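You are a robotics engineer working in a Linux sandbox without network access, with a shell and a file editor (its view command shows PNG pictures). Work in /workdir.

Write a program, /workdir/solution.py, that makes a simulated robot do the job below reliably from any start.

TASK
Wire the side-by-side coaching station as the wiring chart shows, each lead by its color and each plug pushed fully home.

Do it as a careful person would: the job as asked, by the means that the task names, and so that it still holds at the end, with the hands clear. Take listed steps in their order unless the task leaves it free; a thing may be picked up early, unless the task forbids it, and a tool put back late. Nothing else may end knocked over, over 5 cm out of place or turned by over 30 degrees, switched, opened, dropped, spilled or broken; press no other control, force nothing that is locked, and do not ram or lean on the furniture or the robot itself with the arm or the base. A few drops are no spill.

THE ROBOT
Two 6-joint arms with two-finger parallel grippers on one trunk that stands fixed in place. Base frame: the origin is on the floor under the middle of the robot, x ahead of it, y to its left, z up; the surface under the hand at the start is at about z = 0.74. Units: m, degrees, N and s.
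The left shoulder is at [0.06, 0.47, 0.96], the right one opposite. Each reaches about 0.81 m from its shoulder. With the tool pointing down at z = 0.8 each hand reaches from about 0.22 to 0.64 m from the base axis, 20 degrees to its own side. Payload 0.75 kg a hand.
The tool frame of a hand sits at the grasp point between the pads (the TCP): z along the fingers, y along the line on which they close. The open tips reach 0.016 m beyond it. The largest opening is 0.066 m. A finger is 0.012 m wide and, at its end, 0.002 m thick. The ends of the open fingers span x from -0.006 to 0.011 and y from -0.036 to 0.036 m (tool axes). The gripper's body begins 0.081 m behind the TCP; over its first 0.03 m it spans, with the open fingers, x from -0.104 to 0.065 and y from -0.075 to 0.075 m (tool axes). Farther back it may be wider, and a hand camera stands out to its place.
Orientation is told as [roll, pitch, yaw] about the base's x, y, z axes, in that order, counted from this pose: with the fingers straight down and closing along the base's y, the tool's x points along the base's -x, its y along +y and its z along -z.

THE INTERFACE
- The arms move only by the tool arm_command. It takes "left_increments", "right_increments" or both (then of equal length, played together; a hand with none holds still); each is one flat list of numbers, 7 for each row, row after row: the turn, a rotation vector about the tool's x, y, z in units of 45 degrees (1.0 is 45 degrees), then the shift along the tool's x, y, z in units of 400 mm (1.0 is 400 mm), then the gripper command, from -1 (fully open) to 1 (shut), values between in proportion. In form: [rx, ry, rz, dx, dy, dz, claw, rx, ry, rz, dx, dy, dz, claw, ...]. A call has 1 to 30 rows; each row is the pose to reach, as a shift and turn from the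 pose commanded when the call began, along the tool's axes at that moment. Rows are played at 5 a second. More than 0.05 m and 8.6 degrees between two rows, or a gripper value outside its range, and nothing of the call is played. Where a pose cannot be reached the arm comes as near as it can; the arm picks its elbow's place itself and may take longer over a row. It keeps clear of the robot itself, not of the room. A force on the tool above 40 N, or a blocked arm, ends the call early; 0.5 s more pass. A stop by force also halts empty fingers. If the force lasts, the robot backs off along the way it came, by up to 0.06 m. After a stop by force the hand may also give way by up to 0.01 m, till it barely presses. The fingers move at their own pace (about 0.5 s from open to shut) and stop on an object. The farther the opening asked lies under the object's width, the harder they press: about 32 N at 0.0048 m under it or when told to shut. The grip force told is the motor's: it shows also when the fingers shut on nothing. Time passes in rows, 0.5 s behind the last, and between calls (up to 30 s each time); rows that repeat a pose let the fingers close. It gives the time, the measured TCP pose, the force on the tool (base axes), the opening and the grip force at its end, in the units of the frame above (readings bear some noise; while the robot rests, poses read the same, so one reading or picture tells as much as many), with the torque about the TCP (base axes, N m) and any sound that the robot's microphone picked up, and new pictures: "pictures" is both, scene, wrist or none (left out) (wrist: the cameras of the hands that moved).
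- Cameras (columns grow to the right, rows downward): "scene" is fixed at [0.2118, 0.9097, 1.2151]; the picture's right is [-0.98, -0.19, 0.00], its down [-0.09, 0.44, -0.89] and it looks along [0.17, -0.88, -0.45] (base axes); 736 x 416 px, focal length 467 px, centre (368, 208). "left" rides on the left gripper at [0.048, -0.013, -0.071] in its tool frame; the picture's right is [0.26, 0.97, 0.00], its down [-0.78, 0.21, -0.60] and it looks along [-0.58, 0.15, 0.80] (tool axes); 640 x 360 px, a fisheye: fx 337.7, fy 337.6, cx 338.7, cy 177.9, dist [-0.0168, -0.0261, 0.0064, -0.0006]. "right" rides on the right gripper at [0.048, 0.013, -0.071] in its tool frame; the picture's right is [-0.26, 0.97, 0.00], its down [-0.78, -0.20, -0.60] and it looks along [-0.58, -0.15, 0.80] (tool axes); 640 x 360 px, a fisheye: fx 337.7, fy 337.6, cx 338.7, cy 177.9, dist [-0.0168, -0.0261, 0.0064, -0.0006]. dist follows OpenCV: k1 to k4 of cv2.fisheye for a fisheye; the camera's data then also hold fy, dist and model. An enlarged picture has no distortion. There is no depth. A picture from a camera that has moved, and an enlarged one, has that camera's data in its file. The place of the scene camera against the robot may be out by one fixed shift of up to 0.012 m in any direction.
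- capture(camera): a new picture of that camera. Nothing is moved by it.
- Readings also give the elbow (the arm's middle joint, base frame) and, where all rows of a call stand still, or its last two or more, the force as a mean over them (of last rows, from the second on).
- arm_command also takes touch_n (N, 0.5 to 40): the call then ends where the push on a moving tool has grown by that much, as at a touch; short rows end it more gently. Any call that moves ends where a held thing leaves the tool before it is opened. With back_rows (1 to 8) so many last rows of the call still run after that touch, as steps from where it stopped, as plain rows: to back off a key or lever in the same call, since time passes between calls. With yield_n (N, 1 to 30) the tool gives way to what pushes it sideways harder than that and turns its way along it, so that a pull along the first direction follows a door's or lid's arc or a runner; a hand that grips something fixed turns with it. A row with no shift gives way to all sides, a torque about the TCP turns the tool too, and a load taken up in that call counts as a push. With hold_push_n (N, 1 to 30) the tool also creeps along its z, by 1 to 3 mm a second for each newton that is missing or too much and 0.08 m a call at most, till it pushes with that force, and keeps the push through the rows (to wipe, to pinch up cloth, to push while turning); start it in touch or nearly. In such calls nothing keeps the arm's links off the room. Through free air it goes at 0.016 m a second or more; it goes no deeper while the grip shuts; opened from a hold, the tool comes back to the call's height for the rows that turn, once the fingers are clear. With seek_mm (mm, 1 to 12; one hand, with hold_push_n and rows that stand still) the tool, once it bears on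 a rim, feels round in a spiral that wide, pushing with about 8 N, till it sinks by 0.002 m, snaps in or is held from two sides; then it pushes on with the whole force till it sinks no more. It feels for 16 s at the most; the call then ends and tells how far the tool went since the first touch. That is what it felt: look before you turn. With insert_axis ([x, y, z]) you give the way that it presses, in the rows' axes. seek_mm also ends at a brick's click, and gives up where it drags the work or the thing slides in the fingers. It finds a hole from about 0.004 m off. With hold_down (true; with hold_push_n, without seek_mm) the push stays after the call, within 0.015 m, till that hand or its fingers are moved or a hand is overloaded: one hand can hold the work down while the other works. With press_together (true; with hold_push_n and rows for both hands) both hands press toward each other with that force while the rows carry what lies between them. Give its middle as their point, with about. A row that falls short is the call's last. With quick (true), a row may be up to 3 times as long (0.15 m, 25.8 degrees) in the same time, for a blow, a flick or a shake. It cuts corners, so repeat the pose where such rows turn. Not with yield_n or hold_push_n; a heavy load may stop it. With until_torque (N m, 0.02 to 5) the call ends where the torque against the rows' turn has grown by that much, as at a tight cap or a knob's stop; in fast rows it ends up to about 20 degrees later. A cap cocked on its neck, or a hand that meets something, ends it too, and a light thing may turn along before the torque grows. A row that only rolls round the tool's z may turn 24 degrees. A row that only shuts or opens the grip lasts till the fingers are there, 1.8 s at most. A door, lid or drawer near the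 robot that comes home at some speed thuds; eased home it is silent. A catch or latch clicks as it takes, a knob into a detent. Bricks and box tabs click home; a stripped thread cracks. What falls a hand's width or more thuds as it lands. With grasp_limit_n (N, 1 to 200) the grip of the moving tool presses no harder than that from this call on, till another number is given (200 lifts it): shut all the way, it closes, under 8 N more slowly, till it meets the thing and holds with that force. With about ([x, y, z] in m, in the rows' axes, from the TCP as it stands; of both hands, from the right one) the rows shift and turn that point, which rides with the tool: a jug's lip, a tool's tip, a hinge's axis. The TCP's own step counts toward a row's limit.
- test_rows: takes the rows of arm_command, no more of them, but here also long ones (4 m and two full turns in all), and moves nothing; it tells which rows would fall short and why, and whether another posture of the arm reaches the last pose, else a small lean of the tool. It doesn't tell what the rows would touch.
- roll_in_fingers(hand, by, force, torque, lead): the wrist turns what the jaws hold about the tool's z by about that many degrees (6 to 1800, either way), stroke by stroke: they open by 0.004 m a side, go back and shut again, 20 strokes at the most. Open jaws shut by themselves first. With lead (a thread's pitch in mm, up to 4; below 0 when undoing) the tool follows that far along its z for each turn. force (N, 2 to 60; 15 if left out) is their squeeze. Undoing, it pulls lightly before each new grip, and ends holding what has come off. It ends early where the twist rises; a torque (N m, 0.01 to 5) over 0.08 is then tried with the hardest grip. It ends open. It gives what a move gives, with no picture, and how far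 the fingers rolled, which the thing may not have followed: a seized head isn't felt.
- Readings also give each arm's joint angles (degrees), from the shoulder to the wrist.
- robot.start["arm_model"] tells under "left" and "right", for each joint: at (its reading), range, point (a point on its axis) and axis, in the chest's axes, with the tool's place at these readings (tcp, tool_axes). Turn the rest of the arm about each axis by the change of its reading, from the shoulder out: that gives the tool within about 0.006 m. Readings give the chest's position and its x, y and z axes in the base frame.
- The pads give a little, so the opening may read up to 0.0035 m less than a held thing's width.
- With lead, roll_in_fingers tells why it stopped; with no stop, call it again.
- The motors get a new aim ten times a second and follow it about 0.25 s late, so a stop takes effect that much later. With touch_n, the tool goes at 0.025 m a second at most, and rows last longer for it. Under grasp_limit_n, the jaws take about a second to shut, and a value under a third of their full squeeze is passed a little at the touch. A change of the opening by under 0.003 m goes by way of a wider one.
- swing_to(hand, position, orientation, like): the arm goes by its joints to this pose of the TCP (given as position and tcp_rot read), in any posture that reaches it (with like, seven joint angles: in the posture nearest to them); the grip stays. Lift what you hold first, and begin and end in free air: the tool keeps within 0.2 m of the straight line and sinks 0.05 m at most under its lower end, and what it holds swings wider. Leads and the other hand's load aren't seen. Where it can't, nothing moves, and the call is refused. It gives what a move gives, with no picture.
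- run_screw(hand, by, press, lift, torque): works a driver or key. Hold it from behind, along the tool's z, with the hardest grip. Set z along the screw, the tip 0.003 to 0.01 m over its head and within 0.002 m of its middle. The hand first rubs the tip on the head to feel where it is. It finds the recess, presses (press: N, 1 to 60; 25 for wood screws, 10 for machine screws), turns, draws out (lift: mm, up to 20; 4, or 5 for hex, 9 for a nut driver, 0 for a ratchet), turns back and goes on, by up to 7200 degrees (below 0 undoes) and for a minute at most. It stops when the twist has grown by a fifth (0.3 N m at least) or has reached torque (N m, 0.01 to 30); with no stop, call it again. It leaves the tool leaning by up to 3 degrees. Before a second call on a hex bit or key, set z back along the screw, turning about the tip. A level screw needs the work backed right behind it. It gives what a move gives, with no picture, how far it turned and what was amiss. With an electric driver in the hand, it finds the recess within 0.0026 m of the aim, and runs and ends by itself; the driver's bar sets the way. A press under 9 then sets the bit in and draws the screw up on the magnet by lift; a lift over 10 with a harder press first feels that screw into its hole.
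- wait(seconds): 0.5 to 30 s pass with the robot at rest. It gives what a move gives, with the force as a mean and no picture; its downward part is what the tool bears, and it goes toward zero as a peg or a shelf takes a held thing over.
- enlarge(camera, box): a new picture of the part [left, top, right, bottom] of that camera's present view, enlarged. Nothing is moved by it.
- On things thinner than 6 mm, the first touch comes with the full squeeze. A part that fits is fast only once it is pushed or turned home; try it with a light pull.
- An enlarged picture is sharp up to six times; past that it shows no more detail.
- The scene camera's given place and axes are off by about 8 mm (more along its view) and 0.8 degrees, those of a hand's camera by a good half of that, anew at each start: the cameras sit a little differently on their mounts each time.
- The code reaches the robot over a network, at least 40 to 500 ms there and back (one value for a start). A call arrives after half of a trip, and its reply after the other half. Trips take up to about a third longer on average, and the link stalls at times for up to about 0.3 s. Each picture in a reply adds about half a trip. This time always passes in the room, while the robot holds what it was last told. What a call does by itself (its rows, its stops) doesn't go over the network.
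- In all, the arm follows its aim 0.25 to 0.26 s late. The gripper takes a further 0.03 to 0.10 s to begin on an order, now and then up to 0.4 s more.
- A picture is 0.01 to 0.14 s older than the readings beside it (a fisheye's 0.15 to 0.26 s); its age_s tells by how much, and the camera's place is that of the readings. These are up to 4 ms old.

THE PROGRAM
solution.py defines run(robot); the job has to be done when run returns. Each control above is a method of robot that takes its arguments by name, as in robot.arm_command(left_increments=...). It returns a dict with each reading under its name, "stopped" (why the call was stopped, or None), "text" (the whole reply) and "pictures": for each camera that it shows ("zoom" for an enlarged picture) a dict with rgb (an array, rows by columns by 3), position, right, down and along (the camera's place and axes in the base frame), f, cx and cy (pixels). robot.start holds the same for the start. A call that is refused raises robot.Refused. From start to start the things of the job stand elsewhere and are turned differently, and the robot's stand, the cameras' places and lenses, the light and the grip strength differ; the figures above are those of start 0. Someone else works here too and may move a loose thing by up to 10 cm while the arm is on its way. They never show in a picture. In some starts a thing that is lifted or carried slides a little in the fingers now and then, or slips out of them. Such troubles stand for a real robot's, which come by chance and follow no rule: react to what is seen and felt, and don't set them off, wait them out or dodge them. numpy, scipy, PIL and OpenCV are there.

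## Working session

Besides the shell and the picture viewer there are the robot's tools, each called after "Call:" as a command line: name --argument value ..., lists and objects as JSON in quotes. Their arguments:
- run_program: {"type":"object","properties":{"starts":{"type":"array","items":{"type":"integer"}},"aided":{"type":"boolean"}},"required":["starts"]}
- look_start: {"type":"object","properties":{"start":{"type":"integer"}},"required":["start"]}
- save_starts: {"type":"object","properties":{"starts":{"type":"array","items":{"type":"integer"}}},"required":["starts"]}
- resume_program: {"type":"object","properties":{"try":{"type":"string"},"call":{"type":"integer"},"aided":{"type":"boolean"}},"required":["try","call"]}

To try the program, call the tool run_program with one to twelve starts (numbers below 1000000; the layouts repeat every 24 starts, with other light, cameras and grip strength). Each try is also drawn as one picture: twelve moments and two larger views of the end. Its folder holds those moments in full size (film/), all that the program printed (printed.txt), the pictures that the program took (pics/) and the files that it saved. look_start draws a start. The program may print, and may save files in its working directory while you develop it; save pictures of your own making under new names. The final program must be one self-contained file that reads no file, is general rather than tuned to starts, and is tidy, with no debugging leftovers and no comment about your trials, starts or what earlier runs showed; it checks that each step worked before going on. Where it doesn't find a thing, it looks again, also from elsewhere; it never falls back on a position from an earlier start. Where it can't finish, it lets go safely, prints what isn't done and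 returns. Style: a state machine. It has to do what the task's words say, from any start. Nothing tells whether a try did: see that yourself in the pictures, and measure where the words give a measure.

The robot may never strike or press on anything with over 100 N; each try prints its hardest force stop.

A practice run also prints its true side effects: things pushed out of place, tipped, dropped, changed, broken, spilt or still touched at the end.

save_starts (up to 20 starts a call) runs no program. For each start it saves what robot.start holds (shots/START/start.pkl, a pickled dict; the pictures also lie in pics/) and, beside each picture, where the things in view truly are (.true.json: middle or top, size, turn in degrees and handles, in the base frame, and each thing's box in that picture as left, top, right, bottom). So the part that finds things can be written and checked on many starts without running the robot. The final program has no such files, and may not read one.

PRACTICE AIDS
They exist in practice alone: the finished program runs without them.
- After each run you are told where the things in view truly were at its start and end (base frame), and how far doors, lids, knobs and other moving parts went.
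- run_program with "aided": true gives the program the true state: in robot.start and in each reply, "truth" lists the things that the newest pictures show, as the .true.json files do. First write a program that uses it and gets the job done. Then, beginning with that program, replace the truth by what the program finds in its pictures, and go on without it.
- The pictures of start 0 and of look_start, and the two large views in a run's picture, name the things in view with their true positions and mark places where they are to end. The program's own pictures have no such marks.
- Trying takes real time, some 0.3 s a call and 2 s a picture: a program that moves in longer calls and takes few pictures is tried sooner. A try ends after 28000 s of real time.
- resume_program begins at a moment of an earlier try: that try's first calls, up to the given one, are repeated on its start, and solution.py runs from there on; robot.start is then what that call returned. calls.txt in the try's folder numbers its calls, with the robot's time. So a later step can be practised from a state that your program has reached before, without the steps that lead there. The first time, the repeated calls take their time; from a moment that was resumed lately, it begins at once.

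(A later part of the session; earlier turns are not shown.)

Call:
run_program --starts '[24,27,32,34,36,39,40,42,43,45,46,47]' --aided true

```text
start 24: the program ran to its end; ended at 1044 s after 426 calls; force stops 1, the hardest at 40 N; side effects: none; picture: runs/015_start24/film.png
truly, at the start (base frame, m): green lead middle [0.347, 0.335, 0.745]; green plug middle [0.285, 0.452, 0.746], turned 20.0 degrees; green plug middle [0.33, 0.469, 0.746], turned 20.0 degrees; black lead middle [0.317, -0.029, 0.743]; black plug middle [0.319, 0.103, 0.746], turned -6.0 degrees; black plug middle [0.367, 0.098, 0.746], turned -6.0 degrees; white lead middle [0.388, -0.444, 0.742]; white plug middle [0.37, -0.313, 0.745], turned -3.0 degrees; white plug middle [0.418, -0.315, 0.745], turned -3.0 degrees; yellow lead middle [0.276, 0.208, 0.743]; yellow plug middle [0.273, 0.343, 0.746], turned -9.0 degrees; yellow plug middle [0.32, 0.335, 0.746], turned -9.0 degrees; red lead middle [0.353, -0.101, 0.749]; red plug middle [0.35, -0.02, 0.746], turned 2.0 degrees; red plug middle [0.398, -0.019, 0.746], turned 2.0 degrees; blue lead middle [0.338, -0.366, 0.746]
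truly, at the end (base frame, m): green lead middle [0.386, 0.208, 0.772]; green plug middle [0.468, 0.355, 0.768], turned -90.0 degrees; green plug middle [0.469, 0.175, 0.768], turned -90.0 degrees; black lead middle [0.366, -0.028, 0.754]; black plug middle [0.468, 0.055, 0.768], turned -90.0 degrees; black plug middle [0.468, -0.035, 0.768], turned -90.0 degrees; white lead middle [0.339, -0.288, 0.751]; white plug middle [0.467, -0.241, 0.768], turned -90.0 degrees; white plug middle [0.466, -0.315, 0.768], turned -90.0 degrees; yellow lead middle [0.339, 0.195, 0.753]; yellow plug middle [0.469, 0.26, 0.768], turned -90.0 degrees; yellow plug middle [0.469, 0.135, 0.768], turned -90.0 degrees; red lead middle [0.389, -0.042, 0.759]; red plug middle [0.469, 0.095, 0.768], turned -89.0 degrees; red plug middle [0.469, -0.199, 0.768], turned -91.0 degrees; blue lead middle [0.352, -0.23, 0.754]
All plugs are home.

start 27: the program ran to its end; ended at 782 s after 309 calls; force stops 0; side effects: none; picture: runs/015_start27/film.png
truly, at the start (base frame, m): green lead middle [0.349, 0.452, 0.743]; green plug middle [0.39, 0.58, 0.746], turned -28.0 degrees; green plug middle [0.433, 0.558, 0.746], turned -28.0 degrees; black lead middle [0.349, 0.007, 0.744]; black plug middle [0.279, 0.126, 0.746], turned 19.0 degrees; black plug middle [0.327, 0.136, 0.746], turned 22.0 degrees; white lead middle [0.277, -0.254, 0.742]; white plug middle [0.31, -0.126, 0.745], turned -25.0 degrees; white plug middle [0.353, -0.146, 0.745], turned -25.0 degrees; yellow lead middle [0.505, 0.433, 0.743]; yellow plug middle [0.51, 0.535, 0.746], turned 26.0 degrees; red lead middle [0.38, -0.038, 0.748]; red plug middle [0.397, 0.094, 0.746], turned -10.0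 degrees; red plug middle [0.437, 0.085, 0.746], turned -17.0 degrees; blue lead middle [0.396, -0.217, 0.743]; blue plug middle [0.438, -0.09, 0.746], turned -29.0 degrees
truly, at the end (base frame, m): green lead middle [0.393, 0.362, 0.752]; green plug middle [0.519, 0.455, 0.768], turned -90.0 degrees; green plug middle [0.519, 0.275, 0.768], turned -90.0 degrees; black lead middle [0.459, 0.083, 0.781]; black plug middle [0.519, 0.155, 0.768], turned -90.0 degrees; black plug middle [0.519, 0.065, 0.768], turned -90.0 degrees; white lead middle [0.389, -0.192, 0.752]; white plug middle [0.516, -0.141, 0.768], turned -90.0 degrees; white plug middle [0.516, -0.215, 0.768], turned -90.0 degrees; yellow lead middle [0.407, 0.335, 0.752]; yellow plug middle [0.519, 0.36, 0.768], turned -90.0 degrees; yellow plug middle [0.519, 0.235, 0.768], turned -90.0 degrees; red lead middle [0.459, 0.048, 0.777]; red plug middle [0.519, 0.195, 0.768], turned -90.0 degrees; red plug middle [0.519, -0.099, 0.768], turned -91.0 degrees; blue lead middle [0.402, -0.131, 0.753]
All plugs are home.

start 32: the simulator could not run this start; take another

start 34: the program ran to its end; ended at 805 s after 346 calls; force stops 0; side effects: none; picture: runs/015_start34/film.png
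truly, at the start (base frame, m): green lead middle [0.393, 0.238, 0.746]; green plug middle [0.321, 0.344, 0.746], turned -143.0 degrees; green plug middle [0.371, 0.371, 0.746], turned -170.0 degrees; black lead middle [0.363, -0.04, 0.745]; black plug middle [0.332, 0.09, 0.746], turned 4.0 degrees; black plug middle [0.38, 0.093, 0.746], turned 4.0 degrees; white lead middle [0.393, -0.276, 0.743]; white plug middle [0.336, -0.157, 0.745], turned 15.0 degrees; white plug middle [0.382, -0.144, 0.745], turned 15.0 degrees; yellow lead middle [0.444, 0.267, 0.743]; yellow plug middle [0.445, 0.402, 0.746], turned -12.0 degrees; yellow plug middle [0.49, 0.394, 0.746], turned -6.0 degrees; red lead middle [0.41, -0.09, 0.743]; red plug middle [0.459, 0.036, 0.746], turned -32.0 degrees; red plug middle [0.5, 0.011, 0.746], turned -32.0 degrees; blue lead middle [0.515, -0.34, 0.743]
truly, at the end (base frame, m): green lead middle [0.458, 0.304, 0.758]; green plug middle [0.569, 0.405, 0.768], turned 90.0 degrees; green plug middle [0.569, 0.225, 0.768], turned 90.0 degrees; black lead middle [0.439, 0.066, 0.754]; black plug middle [0.568, 0.105, 0.768], turned -90.0 degrees; black plug middle [0.568, 0.015, 0.768], turned -91.0 degrees; white lead middle [0.439, -0.235, 0.752]; white plug middle [0.566, -0.191, 0.768], turned -90.0 degrees; white plug middle [0.566, -0.265, 0.768], turned -90.0 degrees; yellow lead middle [0.447, 0.28, 0.752]; yellow plug middle [0.569, 0.31, 0.768], turned -90.0 degrees; yellow plug middle [0.569, 0.185, 0.768], turned -90.0 degrees; red lead middle [0.462, -0.002, 0.752]; red plug middle [0.569, 0.145, 0.768], turned -89.0 degrees; red plug middle [0.569, -0.149, 0.768], turned -90.0 degrees; blue lead middle [0.453, -0.181,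 0.75]
All plugs are home.

start 36: the program ran to its end; ended at 765 s after 329 calls; force stops 0; side effects: none; picture: runs/015_start36/film.png
truly, at the start (base frame, m): green lead middle [0.407, 0.171, 0.743]; green plug middle [0.376, 0.302, 0.746], turned 3.0 degrees; green plug middle [0.423, 0.305, 0.746], turned 3.0 degrees; black lead middle [0.262, -0.122, 0.742]; black plug middle [0.286, 0.011, 0.746], turned -21.0 degrees; black plug middle [0.331, -0.006, 0.746], turned -21.0 degrees; white lead middle [0.305, -0.397, 0.742]; white plug middle [0.312, -0.265, 0.745], turned -13.0 degrees; white plug middle [0.359, -0.276, 0.745], turned -13.0 degrees; yellow lead middle [0.407, 0.288, 0.743]; yellow plug middle [0.402, 0.426, 0.746], turned -34.0 degrees; yellow plug middle [0.442, 0.399, 0.746], turned -34.0 degrees; red lead middle [0.461, -0.113, 0.743]; red plug middle [0.392, 0.003, 0.746], turned 21.0 degrees; red plug middle [0.437, 0.02, 0.746], turned 21.0 degrees; blue lead middle [0.424, -0.378, 0.743]
truly, at the end (base frame, m): green lead middle [0.393, 0.263, 0.752]; green plug middle [0.519, 0.355, 0.767], turned -90.0 degrees; green plug middle [0.519, 0.175, 0.768], turned -90.0 degrees; black lead middle [0.388, 0.007, 0.753]; black plug middle [0.518, 0.054, 0.769], turned -90.0 degrees; black plug middle [0.518, -0.035, 0.768], turned -90.0 degrees; white lead middle [0.389, -0.291, 0.752]; white plug middle [0.516, -0.241, 0.768], turned -90.0 degrees; white plug middle [0.516, -0.315, 0.768], turned -90.0 degrees; yellow lead middle [0.4, 0.159, 0.753]; yellow plug middle [0.519, 0.26, 0.768], turned -90.0 degrees; yellow plug middle [0.519, 0.135, 0.768], turned -90.0 degrees; red lead middle [0.458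, -0.055, 0.764]; red plug middle [0.519, 0.095, 0.768], turned -90.0 degrees; red plug middle [0.519, -0.199, 0.768], turned -90.0 degrees; blue lead middle [0.402, -0.229, 0.754]
All plugs are home.

start 39: the program ran to its end; ended at 828 s after 330 calls; force stops 0; side effects: none; picture: runs/015_start39/film.png
truly, at the start (base frame, m): green lead middle [0.319, 0.135, 0.743]; green plug middle [0.287, 0.246, 0.746], turned -1.0 degrees; green plug middle [0.334, 0.245, 0.746], turned -1.0 degrees; black lead middle [0.325, -0.087, 0.743]; black plug middle [0.277, 0.039, 0.746], turned 10.0 degrees; black plug middle [0.325, 0.048, 0.746], turned 10.0 degrees; white lead middle [0.269, -0.358, 0.754]; white plug middle [0.26, -0.227, 0.748], turned -18.0 degrees; white plug middle [0.325, -0.238, 0.748], turned -109.0 degrees; yellow lead middle [0.439, 0.129, 0.743]; yellow plug middle [0.409, 0.257, 0.746], turned 2.0 degrees; yellow plug middle [0.457, 0.259, 0.746], turned 2.0 degrees; red lead middle [0.416, -0.105, 0.743]; red plug middle [0.423, 0.03, 0.746], turned -13.0 degrees; red plug middle [0.47, 0.019, 0.746], turned -13.0 degrees; blue lead middle [0.322, -0.362, 0.745]
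truly, at the end (base frame, m): green lead middle [0.405, 0.256, 0.752]; green plug middle [0.519, 0.355, 0.768], turned -90.0 degrees; green plug middle [0.519, 0.175, 0.768], turned -90.0 degrees; black lead middle [0.388, 0.006, 0.754]; black plug middle [0.518, 0.055, 0.769], turned -90.0 degrees; black plug middle [0.518, -0.035, 0.768], turned -90.0 degrees; white lead middle [0.389, -0.294, 0.752]; white plug middle [0.516, -0.241, 0.768], turned -90.0 degrees; white plug middle [0.516, -0.315, 0.768], turned -90.0 degrees; yellow lead middle [0.417, 0.144, 0.753]; yellow plug middle [0.519, 0.26, 0.768], turned -90.0 degrees; yellow plug middle [0.519, 0.135, 0.768], turned -90.0 degrees; red lead middle [0.411, -0.052, 0.751]; red plug middle [0.519, 0.094, 0.768], turned -89.0 degrees; red plug middle [0.519, -0.199, 0.768], turned -91.0 degrees; blue lead middle [0.476, -0.261, 0.764]
All plugs are home.

start 40: the simulator could not run this start; take another

start 42: the program did not end by itself; ended at 62 s after 36 calls; force stops 0; side effects: none; picture: runs/015_start42/film.png
truly, at the start (base frame, m): green lead middle [0.329, 0.341, 0.743]; green plug middle [0.364, 0.471, 0.746], turned -25.0 degrees; green plug middle [0.407, 0.451, 0.746], turned -25.0 degrees; black lead middle [0.361, -0.051, 0.743]; black plug middle [0.294, 0.066, 0.746], turned 20.0 degrees; black plug middle [0.339, 0.082, 0.746], turned 20.0 degrees; white lead middle [0.292, -0.379, 0.742]; white plug middle [0.309, -0.248, 0.745], turned -18.0 degrees; white plug middle [0.355, -0.263, 0.745], turned -18.0 degrees; yellow lead middle [0.37, 0.215, 0.743]; yellow plug middle [0.411, 0.344, 0.746], turned -28.0 degrees; yellow plug middle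 [0.453, 0.321, 0.746], turned -28.0 degrees; red lead middle [0.469, -0.064, 0.743]; red plug middle [0.39, 0.045, 0.746], turned 25.0 degrees; red plug middle [0.433, 0.066, 0.746], turned 25.0 degrees; blue lead middle [0.453, -0.348, 0.743]
truly, at the end (base frame, m): green lead middle [0.329, 0.341, 0.743]; green plug middle [0.364, 0.471, 0.746], turned -25.0 degrees; green plug middle [0.407, 0.451, 0.746], turned -25.0 degrees; black lead middle [0.361, -0.051, 0.743]; black plug middle [0.294, 0.066, 0.746], turned 20.0 degrees; black plug middle [0.339, 0.082, 0.746], turned 20.0 degrees; white lead middle [0.292, -0.379, 0.742]; white plug middle [0.309, -0.248, 0.745], turned -18.0 degrees; white plug middle [0.355, -0.263, 0.745], turned -18.0 degrees; yellow lead middle [0.37, 0.215, 0.743]; yellow plug middle [0.411, 0.344, 0.746], turned -28.0 degrees; yellow plug middle [0.453, 0.321, 0.746], turned -28.0 degrees; red lead middle [0.469, -0.064, 0.743]; red plug middle [0.39, 0.045, 0.746], turned 25.0 degrees; red plug middle [0.433, 0.066, 0.746], turned 25.0 degrees; blue lead middle [0.453, -0.348, 0.743]

start 43: the simulator could not run this start; take another

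start 45: the program ran to its end; ended at 1013 s after 474 calls; force stops 0; side effects: none; picture: runs/015_start45/film.png
truly, at the start (base frame, m): green lead middle [0.257, 0.301, 0.743]; green plug middle [0.184, 0.415, 0.746], turned 22.0 degrees; green plug middle [0.228, 0.433, 0.746], turned 22.0 degrees; black lead middle [0.32, -0.031, 0.743]; black plug middle [0.223, 0.061, 0.746], turned 36.0 degrees; black plug middle [0.262, 0.09, 0.746], turned 36.0 degrees; white lead middle [0.251, -0.332, 0.742]; white plug middle [0.206, -0.207, 0.745], turned 9.0 degrees; white plug middle [0.253, -0.199, 0.745], turned 9.0 degrees; yellow lead middle [0.397, 0.363, 0.743]; yellow plug middle [0.362, 0.492, 0.746], turned 8.0 degrees; yellow plug middle [0.409, 0.499, 0.746], turned 8.0 degrees; red lead middle [0.384, -0.05, 0.744]; red plug middle [0.337, 0.073, 0.746], turned 15.0 degrees; red plug middle [0.383, 0.086, 0.746], turned 15.0 degrees; blue lead middle [0.32, -0.304, 0.743]
truly, at the end (base frame, m): green lead middle [0.301, 0.291, 0.754]; green plug middle [0.419, 0.405, 0.768], turned -89.0 degrees; green plug middle [0.419, 0.225, 0.768], turned -90.0 degrees; black lead middle [0.288, 0.059, 0.752]; black plug middle [0.418, 0.105, 0.768], turned -90.0 degrees; black plug middle [0.418, 0.015, 0.768], turned -89.0 degrees; white lead middle [0.289, -0.242, 0.752]; white plug middle [0.416, -0.191, 0.768], turned -90.0 degrees; white plug middle [0.416, -0.265, 0.768], turned -90.0 degrees; yellow lead middle [0.314, 0.252, 0.754]; yellow plug middle [0.419, 0.31, 0.768], turned -90.0 degrees; yellow plug middle [0.419, 0.185, 0.768], turned -90.0 degrees; red lead middle [0.368, -0.003, 0.759]; red plug middle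 [0.419, 0.145, 0.768], turned -90.0 degrees; red plug middle [0.419, -0.149, 0.768], turned -90.0 degrees; blue lead middle [0.302, -0.18, 0.753]
All plugs are home.

start 46: the program ran to its end; ended at 835 s after 342 calls; force stops 2, the hardest at 40 N; side effects: none; picture: runs/015_start46/film.png
truly, at the start (base frame, m): green lead middle [0.433, 0.318, 0.743]; green plug middle [0.441, 0.463, 0.746], turned -14.0 degrees; green plug middle [0.48, 0.429, 0.746], turned 0.0 degrees; black lead middle [0.388, -0.132, 0.758]; black plug middle [0.421, -0.043, 0.746], turned 3.0 degrees; black plug middle [0.469, -0.041, 0.746], turned 3.0 degrees; white lead middle [0.331, -0.309, 0.742]; white plug middle [0.309, -0.178, 0.745], turned -1.0 degrees; white plug middle [0.357, -0.179, 0.745], turned -1.0 degrees; yellow lead middle [0.468, 0.217, 0.744]; yellow plug middle [0.436, 0.349, 0.746], turned 2.0 degrees; yellow plug middle [0.487, 0.35, 0.746], turned 2.0 degrees; red lead middle [0.436, -0.03, 0.743]; red plug middle [0.457, 0.066, 0.746], turned 22.0 degrees; red plug middle [0.502, 0.084, 0.746], turned 22.0 degrees; blue lead middle [0.455, -0.365, 0.743]
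truly, at the end (base frame, m): green lead middle [0.393, 0.263, 0.753]; green plug middle [0.519, 0.355, 0.768], turned -90.0 degrees; green plug middle [0.519, 0.175, 0.768], turned -90.0 degrees; black lead middle [0.393, 0.001, 0.753]; black plug middle [0.519, 0.054, 0.768], turned 90.0 degrees; black plug middle [0.518, -0.035, 0.768], turned -90.0 degrees; white lead middle [0.421, -0.327, 0.753]; white plug middle [0.516, -0.241, 0.768], turned -90.0 degrees; white plug middle [0.516, -0.315, 0.768], turned -90.0 degrees; yellow lead middle [0.389, 0.196, 0.752]; yellow plug middle [0.519, 0.26, 0.768], turned -90.0 degrees; yellow plug middle [0.519, 0.135, 0.768], turned -90.0 degrees; red lead middle [0.465, -0.024, 0.757]; red plug middle [0.519, 0.095, 0.768], turned -90.0 degrees; red plug middle [0.519, -0.199, 0.768], turned -90.0 degrees; blue lead middle [0.422, -0.244, 0.76]
All plugs are home.

start 47: the program ran to its end; ended at 705 s after 316 calls; force stops 2, the hardest at 40 N; side effects: none; picture: runs/015_start47/film.png
truly, at the start (base frame, m): green lead middle [0.29, 0.166, 0.743]; green plug middle [0.302, 0.3, 0.746], turned -15.0 degrees; green plug middle [0.348, 0.288, 0.746], turned -15.0 degrees; black lead middle [0.338, -0.213, 0.751]; black plug middle [0.317, -0.129, 0.746], turned 28.0 degrees; black plug middle [0.36, -0.106, 0.746], turned 28.0 degrees; white lead middle [0.288, -0.414, 0.742]; white plug middle [0.304, -0.283, 0.745], turned -17.0 degrees; white plug middle [0.35, -0.297, 0.745], turned -17.0 degrees; yellow lead middle [0.475, 0.13, 0.743]; yellow plug middle [0.398, 0.238, 0.746], turned 29.0 degrees; yellow plug middle [0.44, 0.261, 0.746], turned 29.0 degrees; red lead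 middle [0.417, -0.175, 0.743]; red plug middle [0.404, -0.041, 0.746], turned -5.0 degrees; red plug middle [0.452, -0.045, 0.746], turned -5.0 degrees; blue lead middle [0.454, -0.466, 0.743]
truly, at the end (base frame, m): green lead middle [0.393, 0.163, 0.753]; green plug middle [0.519, 0.255, 0.768], turned -90.0 degrees; green plug middle [0.519, 0.075, 0.768], turned -90.0 degrees; black lead middle [0.426, -0.047, 0.761]; black plug middle [0.518, -0.045, 0.768], turned -90.0 degrees; black plug middle [0.518, -0.135, 0.768], turned -90.0 degrees; white lead middle [0.41, -0.424, 0.753]; white plug middle [0.517, -0.341, 0.768], turned -90.0 degrees; white plug middle [0.517, -0.415, 0.768], turned -90.0 degrees; yellow lead middle [0.396, 0.095, 0.752]; yellow plug middle [0.519, 0.16, 0.768], turned -90.0 degrees; yellow plug middle [0.519, 0.035, 0.768], turned -90.0 degrees; red lead middle [0.412, -0.154, 0.753]; red plug middle [0.519, -0.005, 0.768], turned -89.0 degrees; red plug middle [0.519, -0.299, 0.768], turned -90.0 degrees; blue lead middle [0.404, -0.329, 0.75]
All plugs are home.
```

```bash
cd /workdir/runs; ls -d 015*; for s in 32 40 42 43; do echo == $s; ls -la --time-style=full-iso 015_start$s | grep -v "view0[01]" | head -20; tail -5 015_start$s/log.txt | cut -c1-200; cat 015_start$s/printed.txt; done; free -g; nproc
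```

```text
015_start24
015_start27
015_start32
015_start34
015_start36
015_start39
015_start40
015_start42
015_start43
015_start45
015_start46
015_start47
== 32
total 9608
drwxr-xr-x  4 agent agent   4096 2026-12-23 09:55:00.271514470 +0000 .
drwxr-xr-x 62 agent agent   4096 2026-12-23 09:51:29.387523940 +0000 ..
drwxr-xr-x  2 agent agent   4096 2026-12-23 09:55:00.095514478 +0000 .link
-rw-r--r--  1 agent agent   5110 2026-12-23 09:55:03.458694999 +0000 log.txt
drwxr-xr-x  2 agent agent   4096 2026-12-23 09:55:00.079514478 +0000 pics
-rw-r--r--  1 agent agent      0 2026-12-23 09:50:44.077051894 +0000 printed.txt
-rw-r--r--  1 agent agent 104401 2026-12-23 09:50:43.534128992 +0000 solution.py
-rw-r--r--  1 agent agent   6103 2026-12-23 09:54:56.391514644 +0000 trace.pkl
  44.2   #30 r [-139.1 -329.5  219. ] F [0.6 0.8 1.5] gap 66.0  
  44.2       go [-0.13  0.4  -0.39 -0.31  0.13  0.1 ] [-1.79  1.49  0.07]
  44.2   #31 view 19 r f 467.2 drift [1.16 0.51 0.03]
  44.2       located 214 219 12 12
  44.2     learn right [0.21 0.3  0.15 1.93 1.18 0.84] [-0.37  0.06 -0.07 -0.22 -1.71 -0.47]
== 40
total 10804
drwxr-xr-x  4 agent agent   4096 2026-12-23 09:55:00.379514465 +0000 .
drwxr-xr-x 62 agent agent   4096 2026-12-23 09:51:29.387523940 +0000 ..
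drwxr-xr-x  2 agent agent   4096 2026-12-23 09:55:00.179514474 +0000 .link
-rw-r--r--  1 agent agent   6316 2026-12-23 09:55:01.259514425 +0000 log.txt
drwxr-xr-x  2 agent agent   4096 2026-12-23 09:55:00.155514475 +0000 pics
-rw-r--r--  1 agent agent      0 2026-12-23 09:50:13.315527356 +0000 printed.txt
-rw-r--r--  1 agent agent 104401 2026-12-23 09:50:12.803126351 +0000 solution.py
-rw-r--r--  1 agent agent   7121 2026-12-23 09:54:56.459514641 +0000 trace.pkl
  59.7   #34 r [-104.8   22.9  221.8] F [-4.4 -5.4 -1.4] gap 65.9  
  59.7       go [-0.3  -0.39 -0.58  0.52  0.31 -0.1 ] [-1.38 -0.15 -6.68]
  59.7   #35 view 21 r f 449.2 drift [-0.35 -0.08  0.58]
  59.7       located 63 103 6 6
  59.7     learn right [0.18 0.19 0.14 1.11 0.85 1.44] [ 0.02 -0.45  0.07  0.57  0.46  0.43]
== 42
total 12784
drwxr-xr-x  4 agent agent    4096 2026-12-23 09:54:50.851514893 +0000 .
drwxr-xr-x 62 agent agent    4096 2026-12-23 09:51:29.387523940 +0000 ..
-rw-r--r--  1 agent agent     692 1970-01-01 00:00:00.000000000 +0000 calls.txt
drwxr-xr-x  2 agent agent    4096 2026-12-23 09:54:50.443514911 +0000 film
-rw-r--r--  1 agent agent 1464443 1970-01-01 00:00:00.000000000 +0000 film.png
-rw-r--r--  1 agent agent    6235 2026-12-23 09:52:39.959520771 +0000 log.txt
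drwxr-xr-x  2 agent agent    4096 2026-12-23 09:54:41.027515334 +0000 pics
-rw-r--r--  1 agent agent       0 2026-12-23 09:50:12.383109385 +0000 printed.txt
-rw-r--r--  1 agent agent  104401 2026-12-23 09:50:11.845236972 +0000 solution.py
-rw-r--r--  1 agent agent    7629 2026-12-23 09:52:37.875520864 +0000 trace.pkl
  58.4   #34 r [-211.8 -465.4  220.6] F [ 4.1  0.4 -0.7] gap 66.0  
  58.4       go [ 0.11  0.31 -0.29 -0.7   0.16  0.73] [-0.96  1.82 -0.09]
  62.0   #35 l [-147.9  124.   206.1] F [-4.6  4.1 -1.4] gap 66.0  
  62.0       go [ 0.03 -0.44 -0.47  0.4   0.04 -0.15] [-0.26  2.57 -6.24]
  62.0   #36 view 21 l f 457.7 drift [ 0.6  -1.12 -0.05]
== 43
total 10340
drwxr-xr-x  4 agent agent   4096 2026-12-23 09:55:01.683514406 +0000 .
drwxr-xr-x 62 agent agent   4096 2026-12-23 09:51:29.387523940 +0000 ..
drwxr-xr-x  2 agent agent   4096 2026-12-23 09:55:01.307514423 +0000 .link
-rw-r--r--  1 agent agent   6377 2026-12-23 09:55:05.291514244 +0000 log.txt
drwxr-xr-x  2 agent agent   4096 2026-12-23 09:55:01.275514425 +0000 pics
-rw-r--r--  1 agent agent      0 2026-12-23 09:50:13.419527352 +0000 printed.txt
-rw-r--r--  1 agent agent 104401 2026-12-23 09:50:12.885412614 +0000 solution.py
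-rw-r--r--  1 agent agent   7629 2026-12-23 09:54:56.811514625 +0000 trace.pkl
  59.7   #35 l [-140.9  118.2  217.5] F [-3.9  3.1 -1.6] gap 66.0  
  59.7       go [-0.02 -0.85  0.52  0.57 -0.25 -0.07] [ 2.18  0.45 -4.5 ]
  59.7   #36 view 21 l f 450.7 drift [ 1.69 -0.59  0.51]
  59.7       located 189 217 14 14
  59.7     learn left [0.18 0.25 0.15 0.96 1.1  0.87] [0.28 0.15 0.16 0.49 1.48 0.92]
               total        used        free      shared  buff/cache   available
Mem:               3           0           0           0           2           3
Swap:              0           0           0
2
```

```bash
cd /workdir/dev; cat ins.py | head -40; python ins.py 015_start{24,27,34,36,39,45,46,47} 2>&1 | cut -c1-250 | head -150
```

```text
import sys,re,glob
def short(b): return re.sub(r'(\d\.\d)\d+',r'\1',b).replace('[ ','[').replace(' ]',']')
for r in sys.argv[1:]:
  for d in sorted(glob.glob(f'/workdir/runs/{r}')):
    print('\n#####',d.split('/')[-1],end='')
    for l in open(d+'/log.txt'):
        t=l[:6].strip();b=' '.join(l[7:].split());o=''
        if b.startswith(('grasp','cord left','cord right')):
            g=re.sub(r'\.\d*','',b.split('False')[0].split('True')[0]).replace('grasp ','').replace('left','L').replace('right','R').replace('lean ','l').replace('roll ','r').replace('[ ','[').replace(' ]',']')+' B'*('True' in b)
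        if b.startswith('== approach'): o=f'\n{float(t):4.0f} {b.split()[2][:4]} {b.split()[-2][:4]} {g}'
        if b.startswith('in hand'): v=[float(x) for x in re.findall(r'-?\d+\.\d*',b)];o=f'|h{v[0]:.2f} p{v[2]:.0f} x{v[4]:.1f}'
        if b.startswith(('== insert','== press')): t0=float(t)
        if b.startswith(('== press','== put_down','== search','== recover')): o=' <'+b.split()[1]+'>'
        if 'hold_push_n' in b:
            m=re.search(r'touch: (\[.*?\])',b);o=f" {float(t)-t0:.0f}s{'/%.1f'%(1000*eval(m.group(1))[0]) if m else ''}{' SNAP' if 'snap' in b.partition('heard')[2] else ''}{' '+b.split('hand): ')[-1][:14] if 'stopped' in b else ''}";t0=float(t)
        if b.startswith('!!'): o=f' !!({t}) '+b[3:90]
        if b.startswith('WATCH'): o=b
        print(o,end='')
    print('\n end',t)

##### 015_start24
  88 whit USB R [-61 -303 5] 86 l16 r0 |h0.53 p-0 x-0.2 5s/6.9 SNAP it sank and be <search>
 144 whit USB R [-109 -300 5] 83 l22 r0 |h0.42 p-0 x0.1 8s/7.3 SNAP it sank and be
 191 blue VOIC R [-107 -229 6] 84 l16 r0  !!(196.3) it is not where it was seen <search> !!(201.0) a plug cannot be gripped where it lies
 208 blue None cord R [-38 -269 2] 68 l0 r-12  !!(228.1) the fingers shut on nothing <search> !!(235.7) a plug cannot be gripped where it lies
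 244 blue None cord R [-39 -259 2] 72 l0 r-12  !!(253.9) it is not where it was seen <search> !!(259.2) a plug cannot be gripped where it lies
 268 blue None cord R [-47 -278 2] 70 l-20 r-12  !!(280.1) it does not lie as it seemed to <search>
 328 blue VOIC R [-16 -176 6] 68 l16 r-30  !!(333.9) it does not lie as it seemed to !!(333.9) a plug cannot be gripped where it lies
 342 blue None cord R [-22 -253 2] 79 l0 r-30  !!(354.5) it does not lie as it seemed to
 354 gree TRAI L [-149 477 6] 111 l22 r0 |h0.47 p-1 x-0.3 5s/6.7 SNAP it sank and be <search>
 403 gree LINE L [-178 415 6] 86 l16 r0 |h0.44 p-0 x-0.1 5s/6.5 SNAP it sank and be
 441 yell COAC L [-160 343 6] 74 l22 r0 |h0.34 p-2 x0.4 4s/5.0 it sank and be|h0.33 p2 x4.7 !!(483.3) the plug does not go in as it is held <put_down> <search>
 504 yell COAC L [-80 164 6] -2 l22 r0 |h0.49 p-0 x-0.1 3s/8.8 it sank and be 12s/5.1 SNAP it sank and be <search>
 555 yell LINE L [-209 351 6] 71 l22 r12 |h0.41 p-0 x0.1 5s/6.6 SNAP it sank and be
 594 red INPU R [-82 -9 6] 91 l22 r0 |h0.48 p-0 x-0.2 6s/6.7 SNAP it sank and be <search>
 646 red RECO R [-130 -12 6] 88 l22 r0  <put_down> <search>
 687 red RECO L [-97 -13 6] 73 l16 r-22 |h0.49 p-1 x0.2 5s/6.9 SNAP it sank and be
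 737 blac AUDI R [-112 112 6] 85 l22 r0 |h0.54 p-0 x0.1 4s/8.2 SNAP it sank and be <search>
 784 blac PHON L [-160 111 6] 89 l22 r0 |h0.49 p-0 x0.5 4s/7.9 SNAP it sank and be <search>
 878 blue NET R [-98 -118 6] 77 l30 r12 |h0.62 p-1 x-0.2 4s/11.0 SNAP it sank and be <search> !!(930.5) a plug cannot be gripped where it lies
 938 blue None cord R [-65 -201 2] 37 l0 r-12  <put_down> <search>
 972 blue VOIC R [-93 -205 6] 18 l16 r0 |h0.59 p0 x-0.4 5s/6.7 SNAP it sank and be
 end 1043.4

##### 015_start27
 136 yell COAC L [24 465 6] 116 l0 r0 |h0.43 p-1 x0.2 18s/4.4 20s/0.6 !!(223.4) the plug is not fully home <press> 16s/2.5 SNAP it sank and be <search>
 253 yell LINE L [-78 430 6] 94 l22 r0 |h0.37 p-0 x0.2 20s/7.4 SNAP it sank and be
 306 blue VOIC R [-50 -202 6] 61 l22 r0 |h0.54 p-0 x-0.5 4s/7.9 SNAP it sank and be <search>
 346 blue NET R [-95 -186 6] 56 l30 r12 |h0.61 p0 x-0.0 5s/13.1 SNAP it sank and be
 388 red INPU R [-93 -5 6] 72 l30 r0 |h0.39 p-1 x-0.2 9s/14.6 SNAP it sank and be <search>
 434 red RECO L [-138 -13 6] 76 l22 r0 |h0.32 p0 x-0.0 6s/6.3 SNAP it sank and be
 473 whit USB R [-176 -234 5] 65 l22 r12 |h0.57 p-0 x0.1 5s/9.1 SNAP it sank and be <search>
 517 whit USB R [-220 -208 5] 68 l22 r12 |h0.59 p-1 x-0.0 4s/5.4 it sank and be 9s/5.3 SNAP it sank and be
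 560 gree TRAI L [-100 466 6] 56 l22 r0 |h0.32 p-1 x-0.2 6s/6.7 SNAP it sank and be <search>
 602 gree LINE L [-140 486 6] 69 l22 r0 |h0.37 p-0 x-0.3 5s/9.2 it sank and be|h0.45 p-7 x0.3 5s/7.2 SNAP it sank and be
 651 blac AUDI L [-201 39 6] 107 l22 r12 |h0.44 p-0 x0.4 9s/7.1 SNAP it sank and be <search>
 699 blac PHON L [-231 35 6] 140 l22 r-12 |h0.38 p-1 x-0.4 11s/7.5 SNAP it sank and be
 end 782.0

##### 015_start34
 115 yell COAC L [-89 353 6] 84 l22 r0 |h0.49 p-0 x0.1 8s/6.5 SNAP it sank and be <search>
 166 yell LINE L [-134 326 6] 69 l22 r0 |h0.45 p-0 x0.1 6s/7.4 SNAP it sank and be
 204 blue VOIC R [-35 -248 6] 87 l22 r-22 |h0.62 p0 x0.0 8s/13.6 SNAP it sank and be <search>
 257 blue NET R [-88 -278 6] 68 l30 r0 |h0.59 p-1 x-0.2 5s/6.3 SNAP it sank and be
 300 red INPU R [-80 -29 6] 58 l22 r0 |h0.48 p0 x-0.3 9s/6.6 SNAP it sank and be <search>
 349 red RECO L [-122 -7 6] 60 l16 r-12 |h0.53 p-0 x-0.1 4s/13.2 SNAP it sank and be
 390 gree TRAI L [-206 321 6] 81 l22 r0 |h0.52 p-0 x-0.6 5s/7.1 SNAP it sank and be <search>
 429 gree LINE L [-261 315 6] 117 l22 r0 |h0.43 p-0 x-0.6 10s/6.9 SNAP it sank and be
 476 whit USB R [-198 -182 5] 105 l22 r0  !!(485.2) it is not where it was seen <search>
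 502 whit USB R [-162 -77 5] 78 l22 r0 |h0.49 p1 x-0.1 6s/6.5 SNAP it sank and be <search>
 544 whit USB R [-289 -161 5] 110 l22 r0 |h0.62 p0 x0.1 6s/6.5 SNAP it sank and be <search>
 590 blac PHON L [-248 49 6] 91 l22 r0 |h0.52 p-1 x0.7 4s/6.4 SNAP it sank and be <search>
 637 blac AUDI L [-198 55 6] 105 l22 r0  !!(651.9) a finger came down on something <search> !!(668.2) a plug cannot be gripped where it lies
 674 blac None cord R [-184 20 2] 100 l22 r0  <put_down> <search>
 722 blac AUDI L [-63 -32 6] 28 l38 r-22 |h0.41 p-0 x-0.3 3s/-0.2|h0.37 p0 x0.1 4s/8.9 SNAP it sank and be
 end 805.0

##### 015_start36
  98 blue VOIC R [-45 -248 6] 72 l22 r0 |h0.53 p-3 x-0.0 4s/6.5 SNAP it sank and be <search>
 147 blue NET R [-97 -246 6] 54 l22 r0 |h0.59 p-3 x-0.9 4s/6.5 SNAP it sank and be
 186 yell COAC L [-89 408 6] 56 l22 r0 |h0.47 p0 x-0.5 4s/6.5 SNAP it sank and be <search>
 229 yell LINE L [-119 383 6] 58 l22 r0 |h0.46 p0 x-0.3 11s/7.5 SNAP it sank and be
 271 gree TRAI L [-108 310 6] 66 l22 r0 |h0.51 p-0 x-0.3 8s/6.7 SNAP it sank and be <search>
 315 gree LINE L [-162 310 6] 56 l16 r0 |h0.47 p-0 x-0.3 5s/9.7 it sank and be 13s/6.3 SNAP it sank and be
 362 red INPU R [-92 29 6] 111 l22 r-12 |h0.43 p-0 x0.0 6s/6.5 SNAP it sank and be <search>
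 413 red RECO R [-133 2 6] 114 l22 r0  <put_down> <search>
 448 red RECO L [-151 54 6] 94 l22 r-12 |h0.47 p-0 x-0.1 5s/13.3 SNAP it sank and be
 492 whit USB R [-172 -265 5] 66 l22 r12 |h0.41 p-2 x-1.7 5s/6.9 SNAP it sank and be <search>
 539 whit USB R [-186 -205 5] 62 l22 r12 |h0.53 p-1 x-0.4 5s/7.1 SNAP it sank and be
 575 blac AUDI R [-199 2 6] 69 l22 r0 |h0.51 p-0 x0.4 6s/6.2 SNAP it sank and be <search>
 619 blac PHON L [-244 23 6] 84 l22 r0 |h0.53 p-1 x0.7 18s/3.6|h0.58 p-19 x-3.2 !!(679.7) the plug does not go in as it is held <put_down> <search>
 696 blac PHON L [-72 57 6] 30 l30 r0 |h0.48 p-0 x0.4 4s/8.0 SNAP it sank and be
 end 764.5

##### 015_start39
 131 yell COAC L [-73 267 6] 92 l22 r0 |h0.45 p-0 x-0.3 5s/6.8 SNAP it sank and be <search>
 178 yell LINE L [-119 272 6] 99 l22 r0 |h0.40 p-0 x-0.0 8s/7.0 SNAP it sank and be
 222 red INPU R [-60 28 6] 76 l22 r0 |h0.41 p-0 x-0.0 9s/7.7 SNAP it sank and be <search>
 272 red RECO L [-110 -38 6] 68 l16 r-30 |h0.49 p-1 x-0.0 4s/7.2 it sank and be|h0.52 p-13 x1.0 4s/10.5 it sank and be 17s/0.4 !!(352.9) the plug is not fully home <press> 16s/3.2 SNAP it sank and be
 377 blue VOIC R [-95 -253 6] 48 l16 r0 |h0.56 p-3 x-0.5 4s/6.3 SNAP it sank and be <search>
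 419 blue NET R [-135 -248 6] 32 l16 r0 |h0.62 p-0 x-0.5 7s/7.6 SNAP it sank and be
 456 gree TRAI L [-195 254 6] 89 l22 r0 |h0.47 p-2 x-0.6 4s/6.8 SNAP it sank and be <search>
 499 gree LINE L [-243 257 6] 88 l22 r0 |h0.41 p-0 x-0.5 10s/8.2 SNAP it sank and be
 543 blac AUDI R [-205 57 6] 101 l30 r0 |h0.44 p-0 x0.7 5s/7.4 SNAP it sank and be <search>
 591 blac PHON L [-252 50 6] 95 l22 r0 |h0.48 p-1 x0.8 19s/5.5 it sank and be|h0.58 p-25 x-4.6 !!(647.5) the plug does not go in as it is held <put_down> <search>
 662 blac PHON L [-71 62 6] 9 l30 r0 |h0.45 p-1 x0.7 4s/8.0 SNAP it sank and be
 696 whit USB R [-246 -220 5] 99 l22 r0  !!(707.9) it is not where it was seen
 708 whit USB R [-236 -181 5] 124 l22 r0 |h0.56 p-0 x-0.1 9s/6.3 SNAP it sank and be <search>
 754 whit USB R [-277 -227 5] 114 l22 r0 |h0.59 p-0 x-0.3 10s/6.9 SNAP it sank and be
 end 827.7

##### 015_start45
  96 yell COAC L [-20 457 6] 98 l16 r-12 |h0.53 p-0 x-0.0 5s/6.8 SNAP it sank and be <search>
 158 yell LINE L [-87 256 6] 57 l22 r0 |h0.47 p0 x-0.0 6s/7.0 SNAP it sank and be
 193 blue VOIC R [-89 -212 6] 90 l16 r0 |h0.57 p0 x0.2 4s/6.5 SNAP it sank and be <search>
 237 blue NET R [-136 -254 6] 76 l22 r12 |h0.60 p-0 x-0.6 4s/9.5 SNAP it sank and be
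 270 red INPU R [-46 44 6] 106 l22 r-22 |h0.44 p-0 x-0.1 8s/7.3 SNAP it sank and be <search>
 320 red RECO L [-92 32 6] 105 l22 r0 |h0.47 p-0 x-0.3 5s/13.4 SNAP it sank and be
 364 blac AUDI R [-167 49 6] 125 l22 r0 |h0.51 p-0 x-0.0 5s/9.2 SNAP it sank and be <search>
 409 blac PHON L [-203 18 6] 110 l30 r12 |h0.51 p-0 x0.4 4s/8.5 SNAP it sank and be
 456 whit USB R [-176 -243 5] 81 l22 r12 |h0.59 p-1 x-0.5 10s/7.2 SNAP it sank and be <search>
 505 whit USB R [-223 -240 5] 86 l0 r30  !!(518.1) the fingers shut on nothing <search> !!(525.4) a plug cannot be gripped where it lies
 530 whit None cord R [-227 -275 2] 89 l0 r30  !!(533.8) it does not lie as it seemed to !!(533.8) a plug cannot be gripped where it lies
 540 whit None cord R [-227 -295 2] 91 l0 r30  !!(544.6) it does not lie as it seemed to
 545 whit USB R [-227 -243 5] 89 l0 r30  !!(559.3) the fingers shut on nothing <search> !!(567.1) a plug cannot be gripped where it lies <search>
 581 gree TRAI L [-200 391 6] 106 l22 r12 |h0.54 p-0 x-0.3 4s/7.1 SNAP it sank and be <search> !!(634.4) a plug cannot be gripped where it lies <search> !!(642.3) a plug cannot be gripped where it lies <search> !!(650.3) a plug cannot be gripped wher
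 711 gree None cord L [-200 143 2] -140 l22 r0  <put_down> <search> !!(775.7) no loose plug is in sight
 779 gree None cord L [-152 187 2] 103 l22 r12  <put_down> <search>
 816 gree LINE L [-197 266 6] 102 l16 r12 |h0.48 p-1 x-0.1 3s/8.6 it sank and be|h0.50 p-5 x-0.3 9s/7.5 SNAP it sank and be <search> !!(907.0) no loose plug is in sight
 911 whit None cord R [-217 -373 2] 109 l22 r22  <put_down> <search>
 938 whit USB R [-175 -321 5] 122 l22 r0 |h0.60 p-1 x-1.1 5s/6.7 SNAP it sank and be
 end 1013.0

##### 015_start46
 119 yell COAC L [-43 358 6] 92 l16 r-12 |h0.54 p1 x-0.4 4s/5.7 it sank and be 4s/4.7 SNAP the force on t <search>
 176 yell LINE L [-95 317 6] 56 l22 r0 |h0.44 p0 x-0.1 5s/7.0 SNAP it sank and be
 215 gree TRAI L [-48 438 6] 89 l22 r-12 |h0.45 p-1 x-0.3 5s/13.1 SNAP it sank and be <search>
 256 gree LINE L [-97 434 6] 58 l16 r0 |h0.45 p-1 x-0.3 5s/7.2 SNAP it sank and be
 294 red INPU R [-27 93 6] 112 l16 r-30  !!(306.0) it does not lie as it seemed to !!(306.0) a plug cannot be gripped where it lies
 321 red None cord R [-34 22 2] 43 l22 r-12  <put_down> <search>
 367 red INPU R [-187 122 6] 118 l22 r-12 |h0.42 p-0 x-0.2 8s/6.9 SNAP it sank and be <search>
 420 red RECO L [-189 76 6] 134 l22 r-12 |h0.43 p-1 x-0.1 4s/6.7 SNAP it sank and be
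 471 blac AUDI R [-57 -31 6] 91 l22 r-12 |h0.51 p-0 x0.1 4s/6.5 SNAP it sank and be <search>
 521 blac PHON L [-97 -0 6] 81 l16 r-30  !!(532.1) it does not lie as it seemed to !!(532.1) a plug cannot be gripped where it lies
 544 blac None cord R [-102 -35 2] 80 l22 r0  <put_down> <search>
 580 blac PHON L [-152 9 6] 5 l22 r0 |h0.51 p1 x-0.2 11s/7.1 6s/5.5 SNAP the force on t
 634 blue VOIC R [-94 -222 6] 109 l22 r0 |h0.61 p-2 x-0.2 4s/6.5 SNAP it sank and be <search>
 681 blue NET R [-140 -249 6] 78 l22 r0 |h0.62 p-0 x-0.7 4s/6.6 SNAP it sank and be
 716 whit USB R [-221 -165 5] 89 l22 r0 |h0.63 p-0 x-1.0 4s/7.0 SNAP it sank and be <search>
 759 whit USB R [-172 -162 5] 107 l22 r0 |h0.56 p-0 x-0.5 9s/6.2 SNAP it sank and be
 end 835.3

##### 015_start47
 139 yell COAC L [-88 370 6] 119 l30 r0 |h0.45 p0 x0.1 8s/7.0 SNAP it sank and be <search>
 193 yell LINE L [-114 297 6] 91 l22 r0 |h0.45 p0 x0.1 6s/6.7 SNAP it sank and be
 232 blue VOIC R [-59 -222 6] 92 l16 r0 |h0.47 p-1 x-0.6 5s/6.6 SNAP it sank and be <search>
 277 blue NET R [-111 -234 6] 54 l22 r0 |h0.54 p-0 x-0.5 4s/6.6 SNAP it sank and be
 314 red INPU R [-77 64 6] 86 l22 r0 |h0.37 p-1 x0.0 4s/6.5 SNAP it sank and be <search>
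 359 red RECO R [-125 43 6] 75 l30 r0 |h0.34 p0 x-0.1 4s/7.1 SNAP it sank and be
 399 gree TRAI L [-182 396 6] 76 l22 r0 |h0.48 p-1 x-0.3 5s/7.0 SNAP it sank and be <search>
 438 gree LINE L [-228 408 6] 81 l22 r0 |h0.42 p-0 x-0.5 6s/6.6 SNAP it sank and be
 475 blac AUDI R [-172 1 6] 101 l22 r0  !!(484.7) it does not lie as it seemed to
 485 blac AUDI R [-185 24 6] 115 l22 r0 |h0.44 p-2 x0.3 5s/6.5 SNAP it sank and be <search>
 532 blac PHON R [-210 -19 6] 104 l22 r0 |h0.45 p-0 x0.4 4s/7.9 SNAP it sank and be
 572 whit USB R [-226 -170 5] 73 l16 r12  !!(578.0) it does not lie as it seemed to
 578 whit USB R [-241 -187 5] 102 l16 r0  !!(589.0) a finger came down on something <search>
 596 whit USB R [-269 -174 5] 88 l16 r12 |h0.55 p-1 x-0.6 5s/7.0 SNAP it sank and be <search>
 637 whit USB R [-234 -175 5] 116 l16 r0 |h0.52 p-1 x-0.3 4s/6.3 SNAP it sank and be
 end 704.6
```

```bash
cd /workdir/dev; cat lg.sh vw.sh show.py; grep -h "TRUTH \(before\|align\|pushed\)\|pose \(before\|pushed\)\|in hand\|hold_push" ../runs/015_start36/log.txt | awk '$1>619 && $1<690' | cut -c1-330; echo;  grep -h "TRUTH \(before\|align\|pushed\)\|pose \(before\|pushed\)\|in hand\|hold_push" ../runs/015_start39/log.txt | awk '$1>591 && $1<650' | cut -c1-330
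```

```text
#!/bin/bash
# lg.sh RUN t0 t1 [grep -v pattern]
awk -v a=$2 -v b=$3 '$1>=a && $1<=b' /workdir/runs/$1/log.txt | grep -v -E "${4:-zzzz}" | sed -E "s/ +/ /g; s/'insert_axis': \[[^]]*\],?//; s/ drift .*//; s/the commanded pose is now the measured one//; s/the (left|right) tool went since the first touch/went/" | awk '{ if ($2=="go") {$1="";$2=""; printf "%s", $0} else printf "\n%s", $0}' | cut -c1-240
#!/bin/bash
# vw.sh RUN t0 t1 : view numbers with states
awk -v a=$2 -v b=$3 '$2=="=="{s=$3} $1>=a && $1<=b && $3=="view"{printf "%s:%s@%d ", $4, s, $1}' /workdir/runs/$1/log.txt; echo
from util import *
cols,w=int(sys.argv[1]),int(sys.argv[2]);ims=[];L=[]
for a in sys.argv[3:]:
  if '_' in a: r=a;continue
  for n in range(int(a.split('-')[0]),int(a.split('-')[-1])+1):
    v=loadview(r,n);k=v.pixels_per_mm(v.pose((0,0,250)));im=draw(v,DEVICES,spacing=14/k,gamma=.75,col=(255,255,0))
    for i,(c,R,p) in enumerate(v.marks): draw(v,[q.at(Pose(R,p)) for q in (SHAPES[c].parts(c) if c in SHAPES else [Part('black',lathe((-12,2),(12,2)))])],im,(255,0,255),7/v.pixels_per_mm(p))
    ims.append(im[::-1,::-1].copy());L.append(n)
mont(ims,'/workdir/v/a.png',cols,w,L)
 649.3 in hand 0.53 [ 0.01 -0.59  0.47  0.71  0.28 -0.43]
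 649.3 TRUTH align [0.488, 0.048, 0.786] err [3.81 2.1  2.11] yaw -90.0 tilt 91 [0.778, 0.793]
 658.4 pose before [-16.47  65.41  28.08] [-0.03  0.02  0.19]
 658.4 TRUTH before [0.502, 0.054, 0.769] err [3.55 2.11 1.92] yaw -90.0 tilt 90 [0.762, 0.776]
 676.1   #275 l [-24.2  62.3  42.4] F [-18.5  10.2  -0.4] gap 13.9 {'hold_push_n': 19, 'seek_mm': 1.5, 'insert_axis': [-0.9214997579291667, 0.015739531751282947, 0.38805987073741305]} the left tool went since the first touch: [0.0036, -0.0004, 0.0028]
 677.2 pose pushed [-8.29 63.02 22.89] [ 1.16  2.08 -0.64]
 677.2 TRUTH pushed [0.507, 0.052, 0.765] err [0.37 2.35 2.69] yaw -91.0 tilt 109 [0.751, 0.779]
 679.7 in hand 0.58 [ -0.02 -18.54   0.84  -3.24   0.23   4.93]
 679.7 TRUTH align [0.493, 0.058, 0.785] err [2.53 2.65 1.06] yaw -91.0 tilt 111 [0.77, 0.8]

 621.0 in hand 0.48 [-0.   -0.71  0.28  0.77  0.13 -0.44]
 621.0 TRUTH align [0.483, 0.055, 0.763] err [-6.06 -1.79  0.59] yaw -90.0 tilt 90 [0.756, 0.77]
 625.5 pose before [-15.95  64.89  27.92] [-0.14  0.18  0.07]
 625.5 TRUTH before [0.502, 0.054, 0.769] err [-5.42 -1.09  1.15] yaw -90.0 tilt 90 [0.762, 0.775]
 644.1   #240 l [-25.2  62.1  41.1] F [-1.8  2.5  0.1] gap 14.1 {'hold_push_n': 19, 'seek_mm': 1.5, 'insert_axis': [-0.9261274011916419, 0.016537225936000616, 0.3768481881611718]} the left tool went since the first touch: [0.0055, -0.0004, 0.0017] | stopped in row 6 (left hand): it sank and bears again, or is held from two sides
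 644.1 pose pushed [-7.29 63.12 27.14] [4.06 3.96 0.35]
 644.1 TRUTH pushed [0.507, 0.052, 0.771] err [-9.12 -1.25  3.17] yaw -90.0 tilt 113 [0.755, 0.787]
 647.5 in hand 0.58 [ -0.16 -24.65   0.61  -4.58   0.26   6.76]
 647.5 TRUTH align [0.483, 0.056, 0.768] err [-5.88 -1.35  1.55] yaw -90.0 tilt 117 [0.751, 0.785]
```

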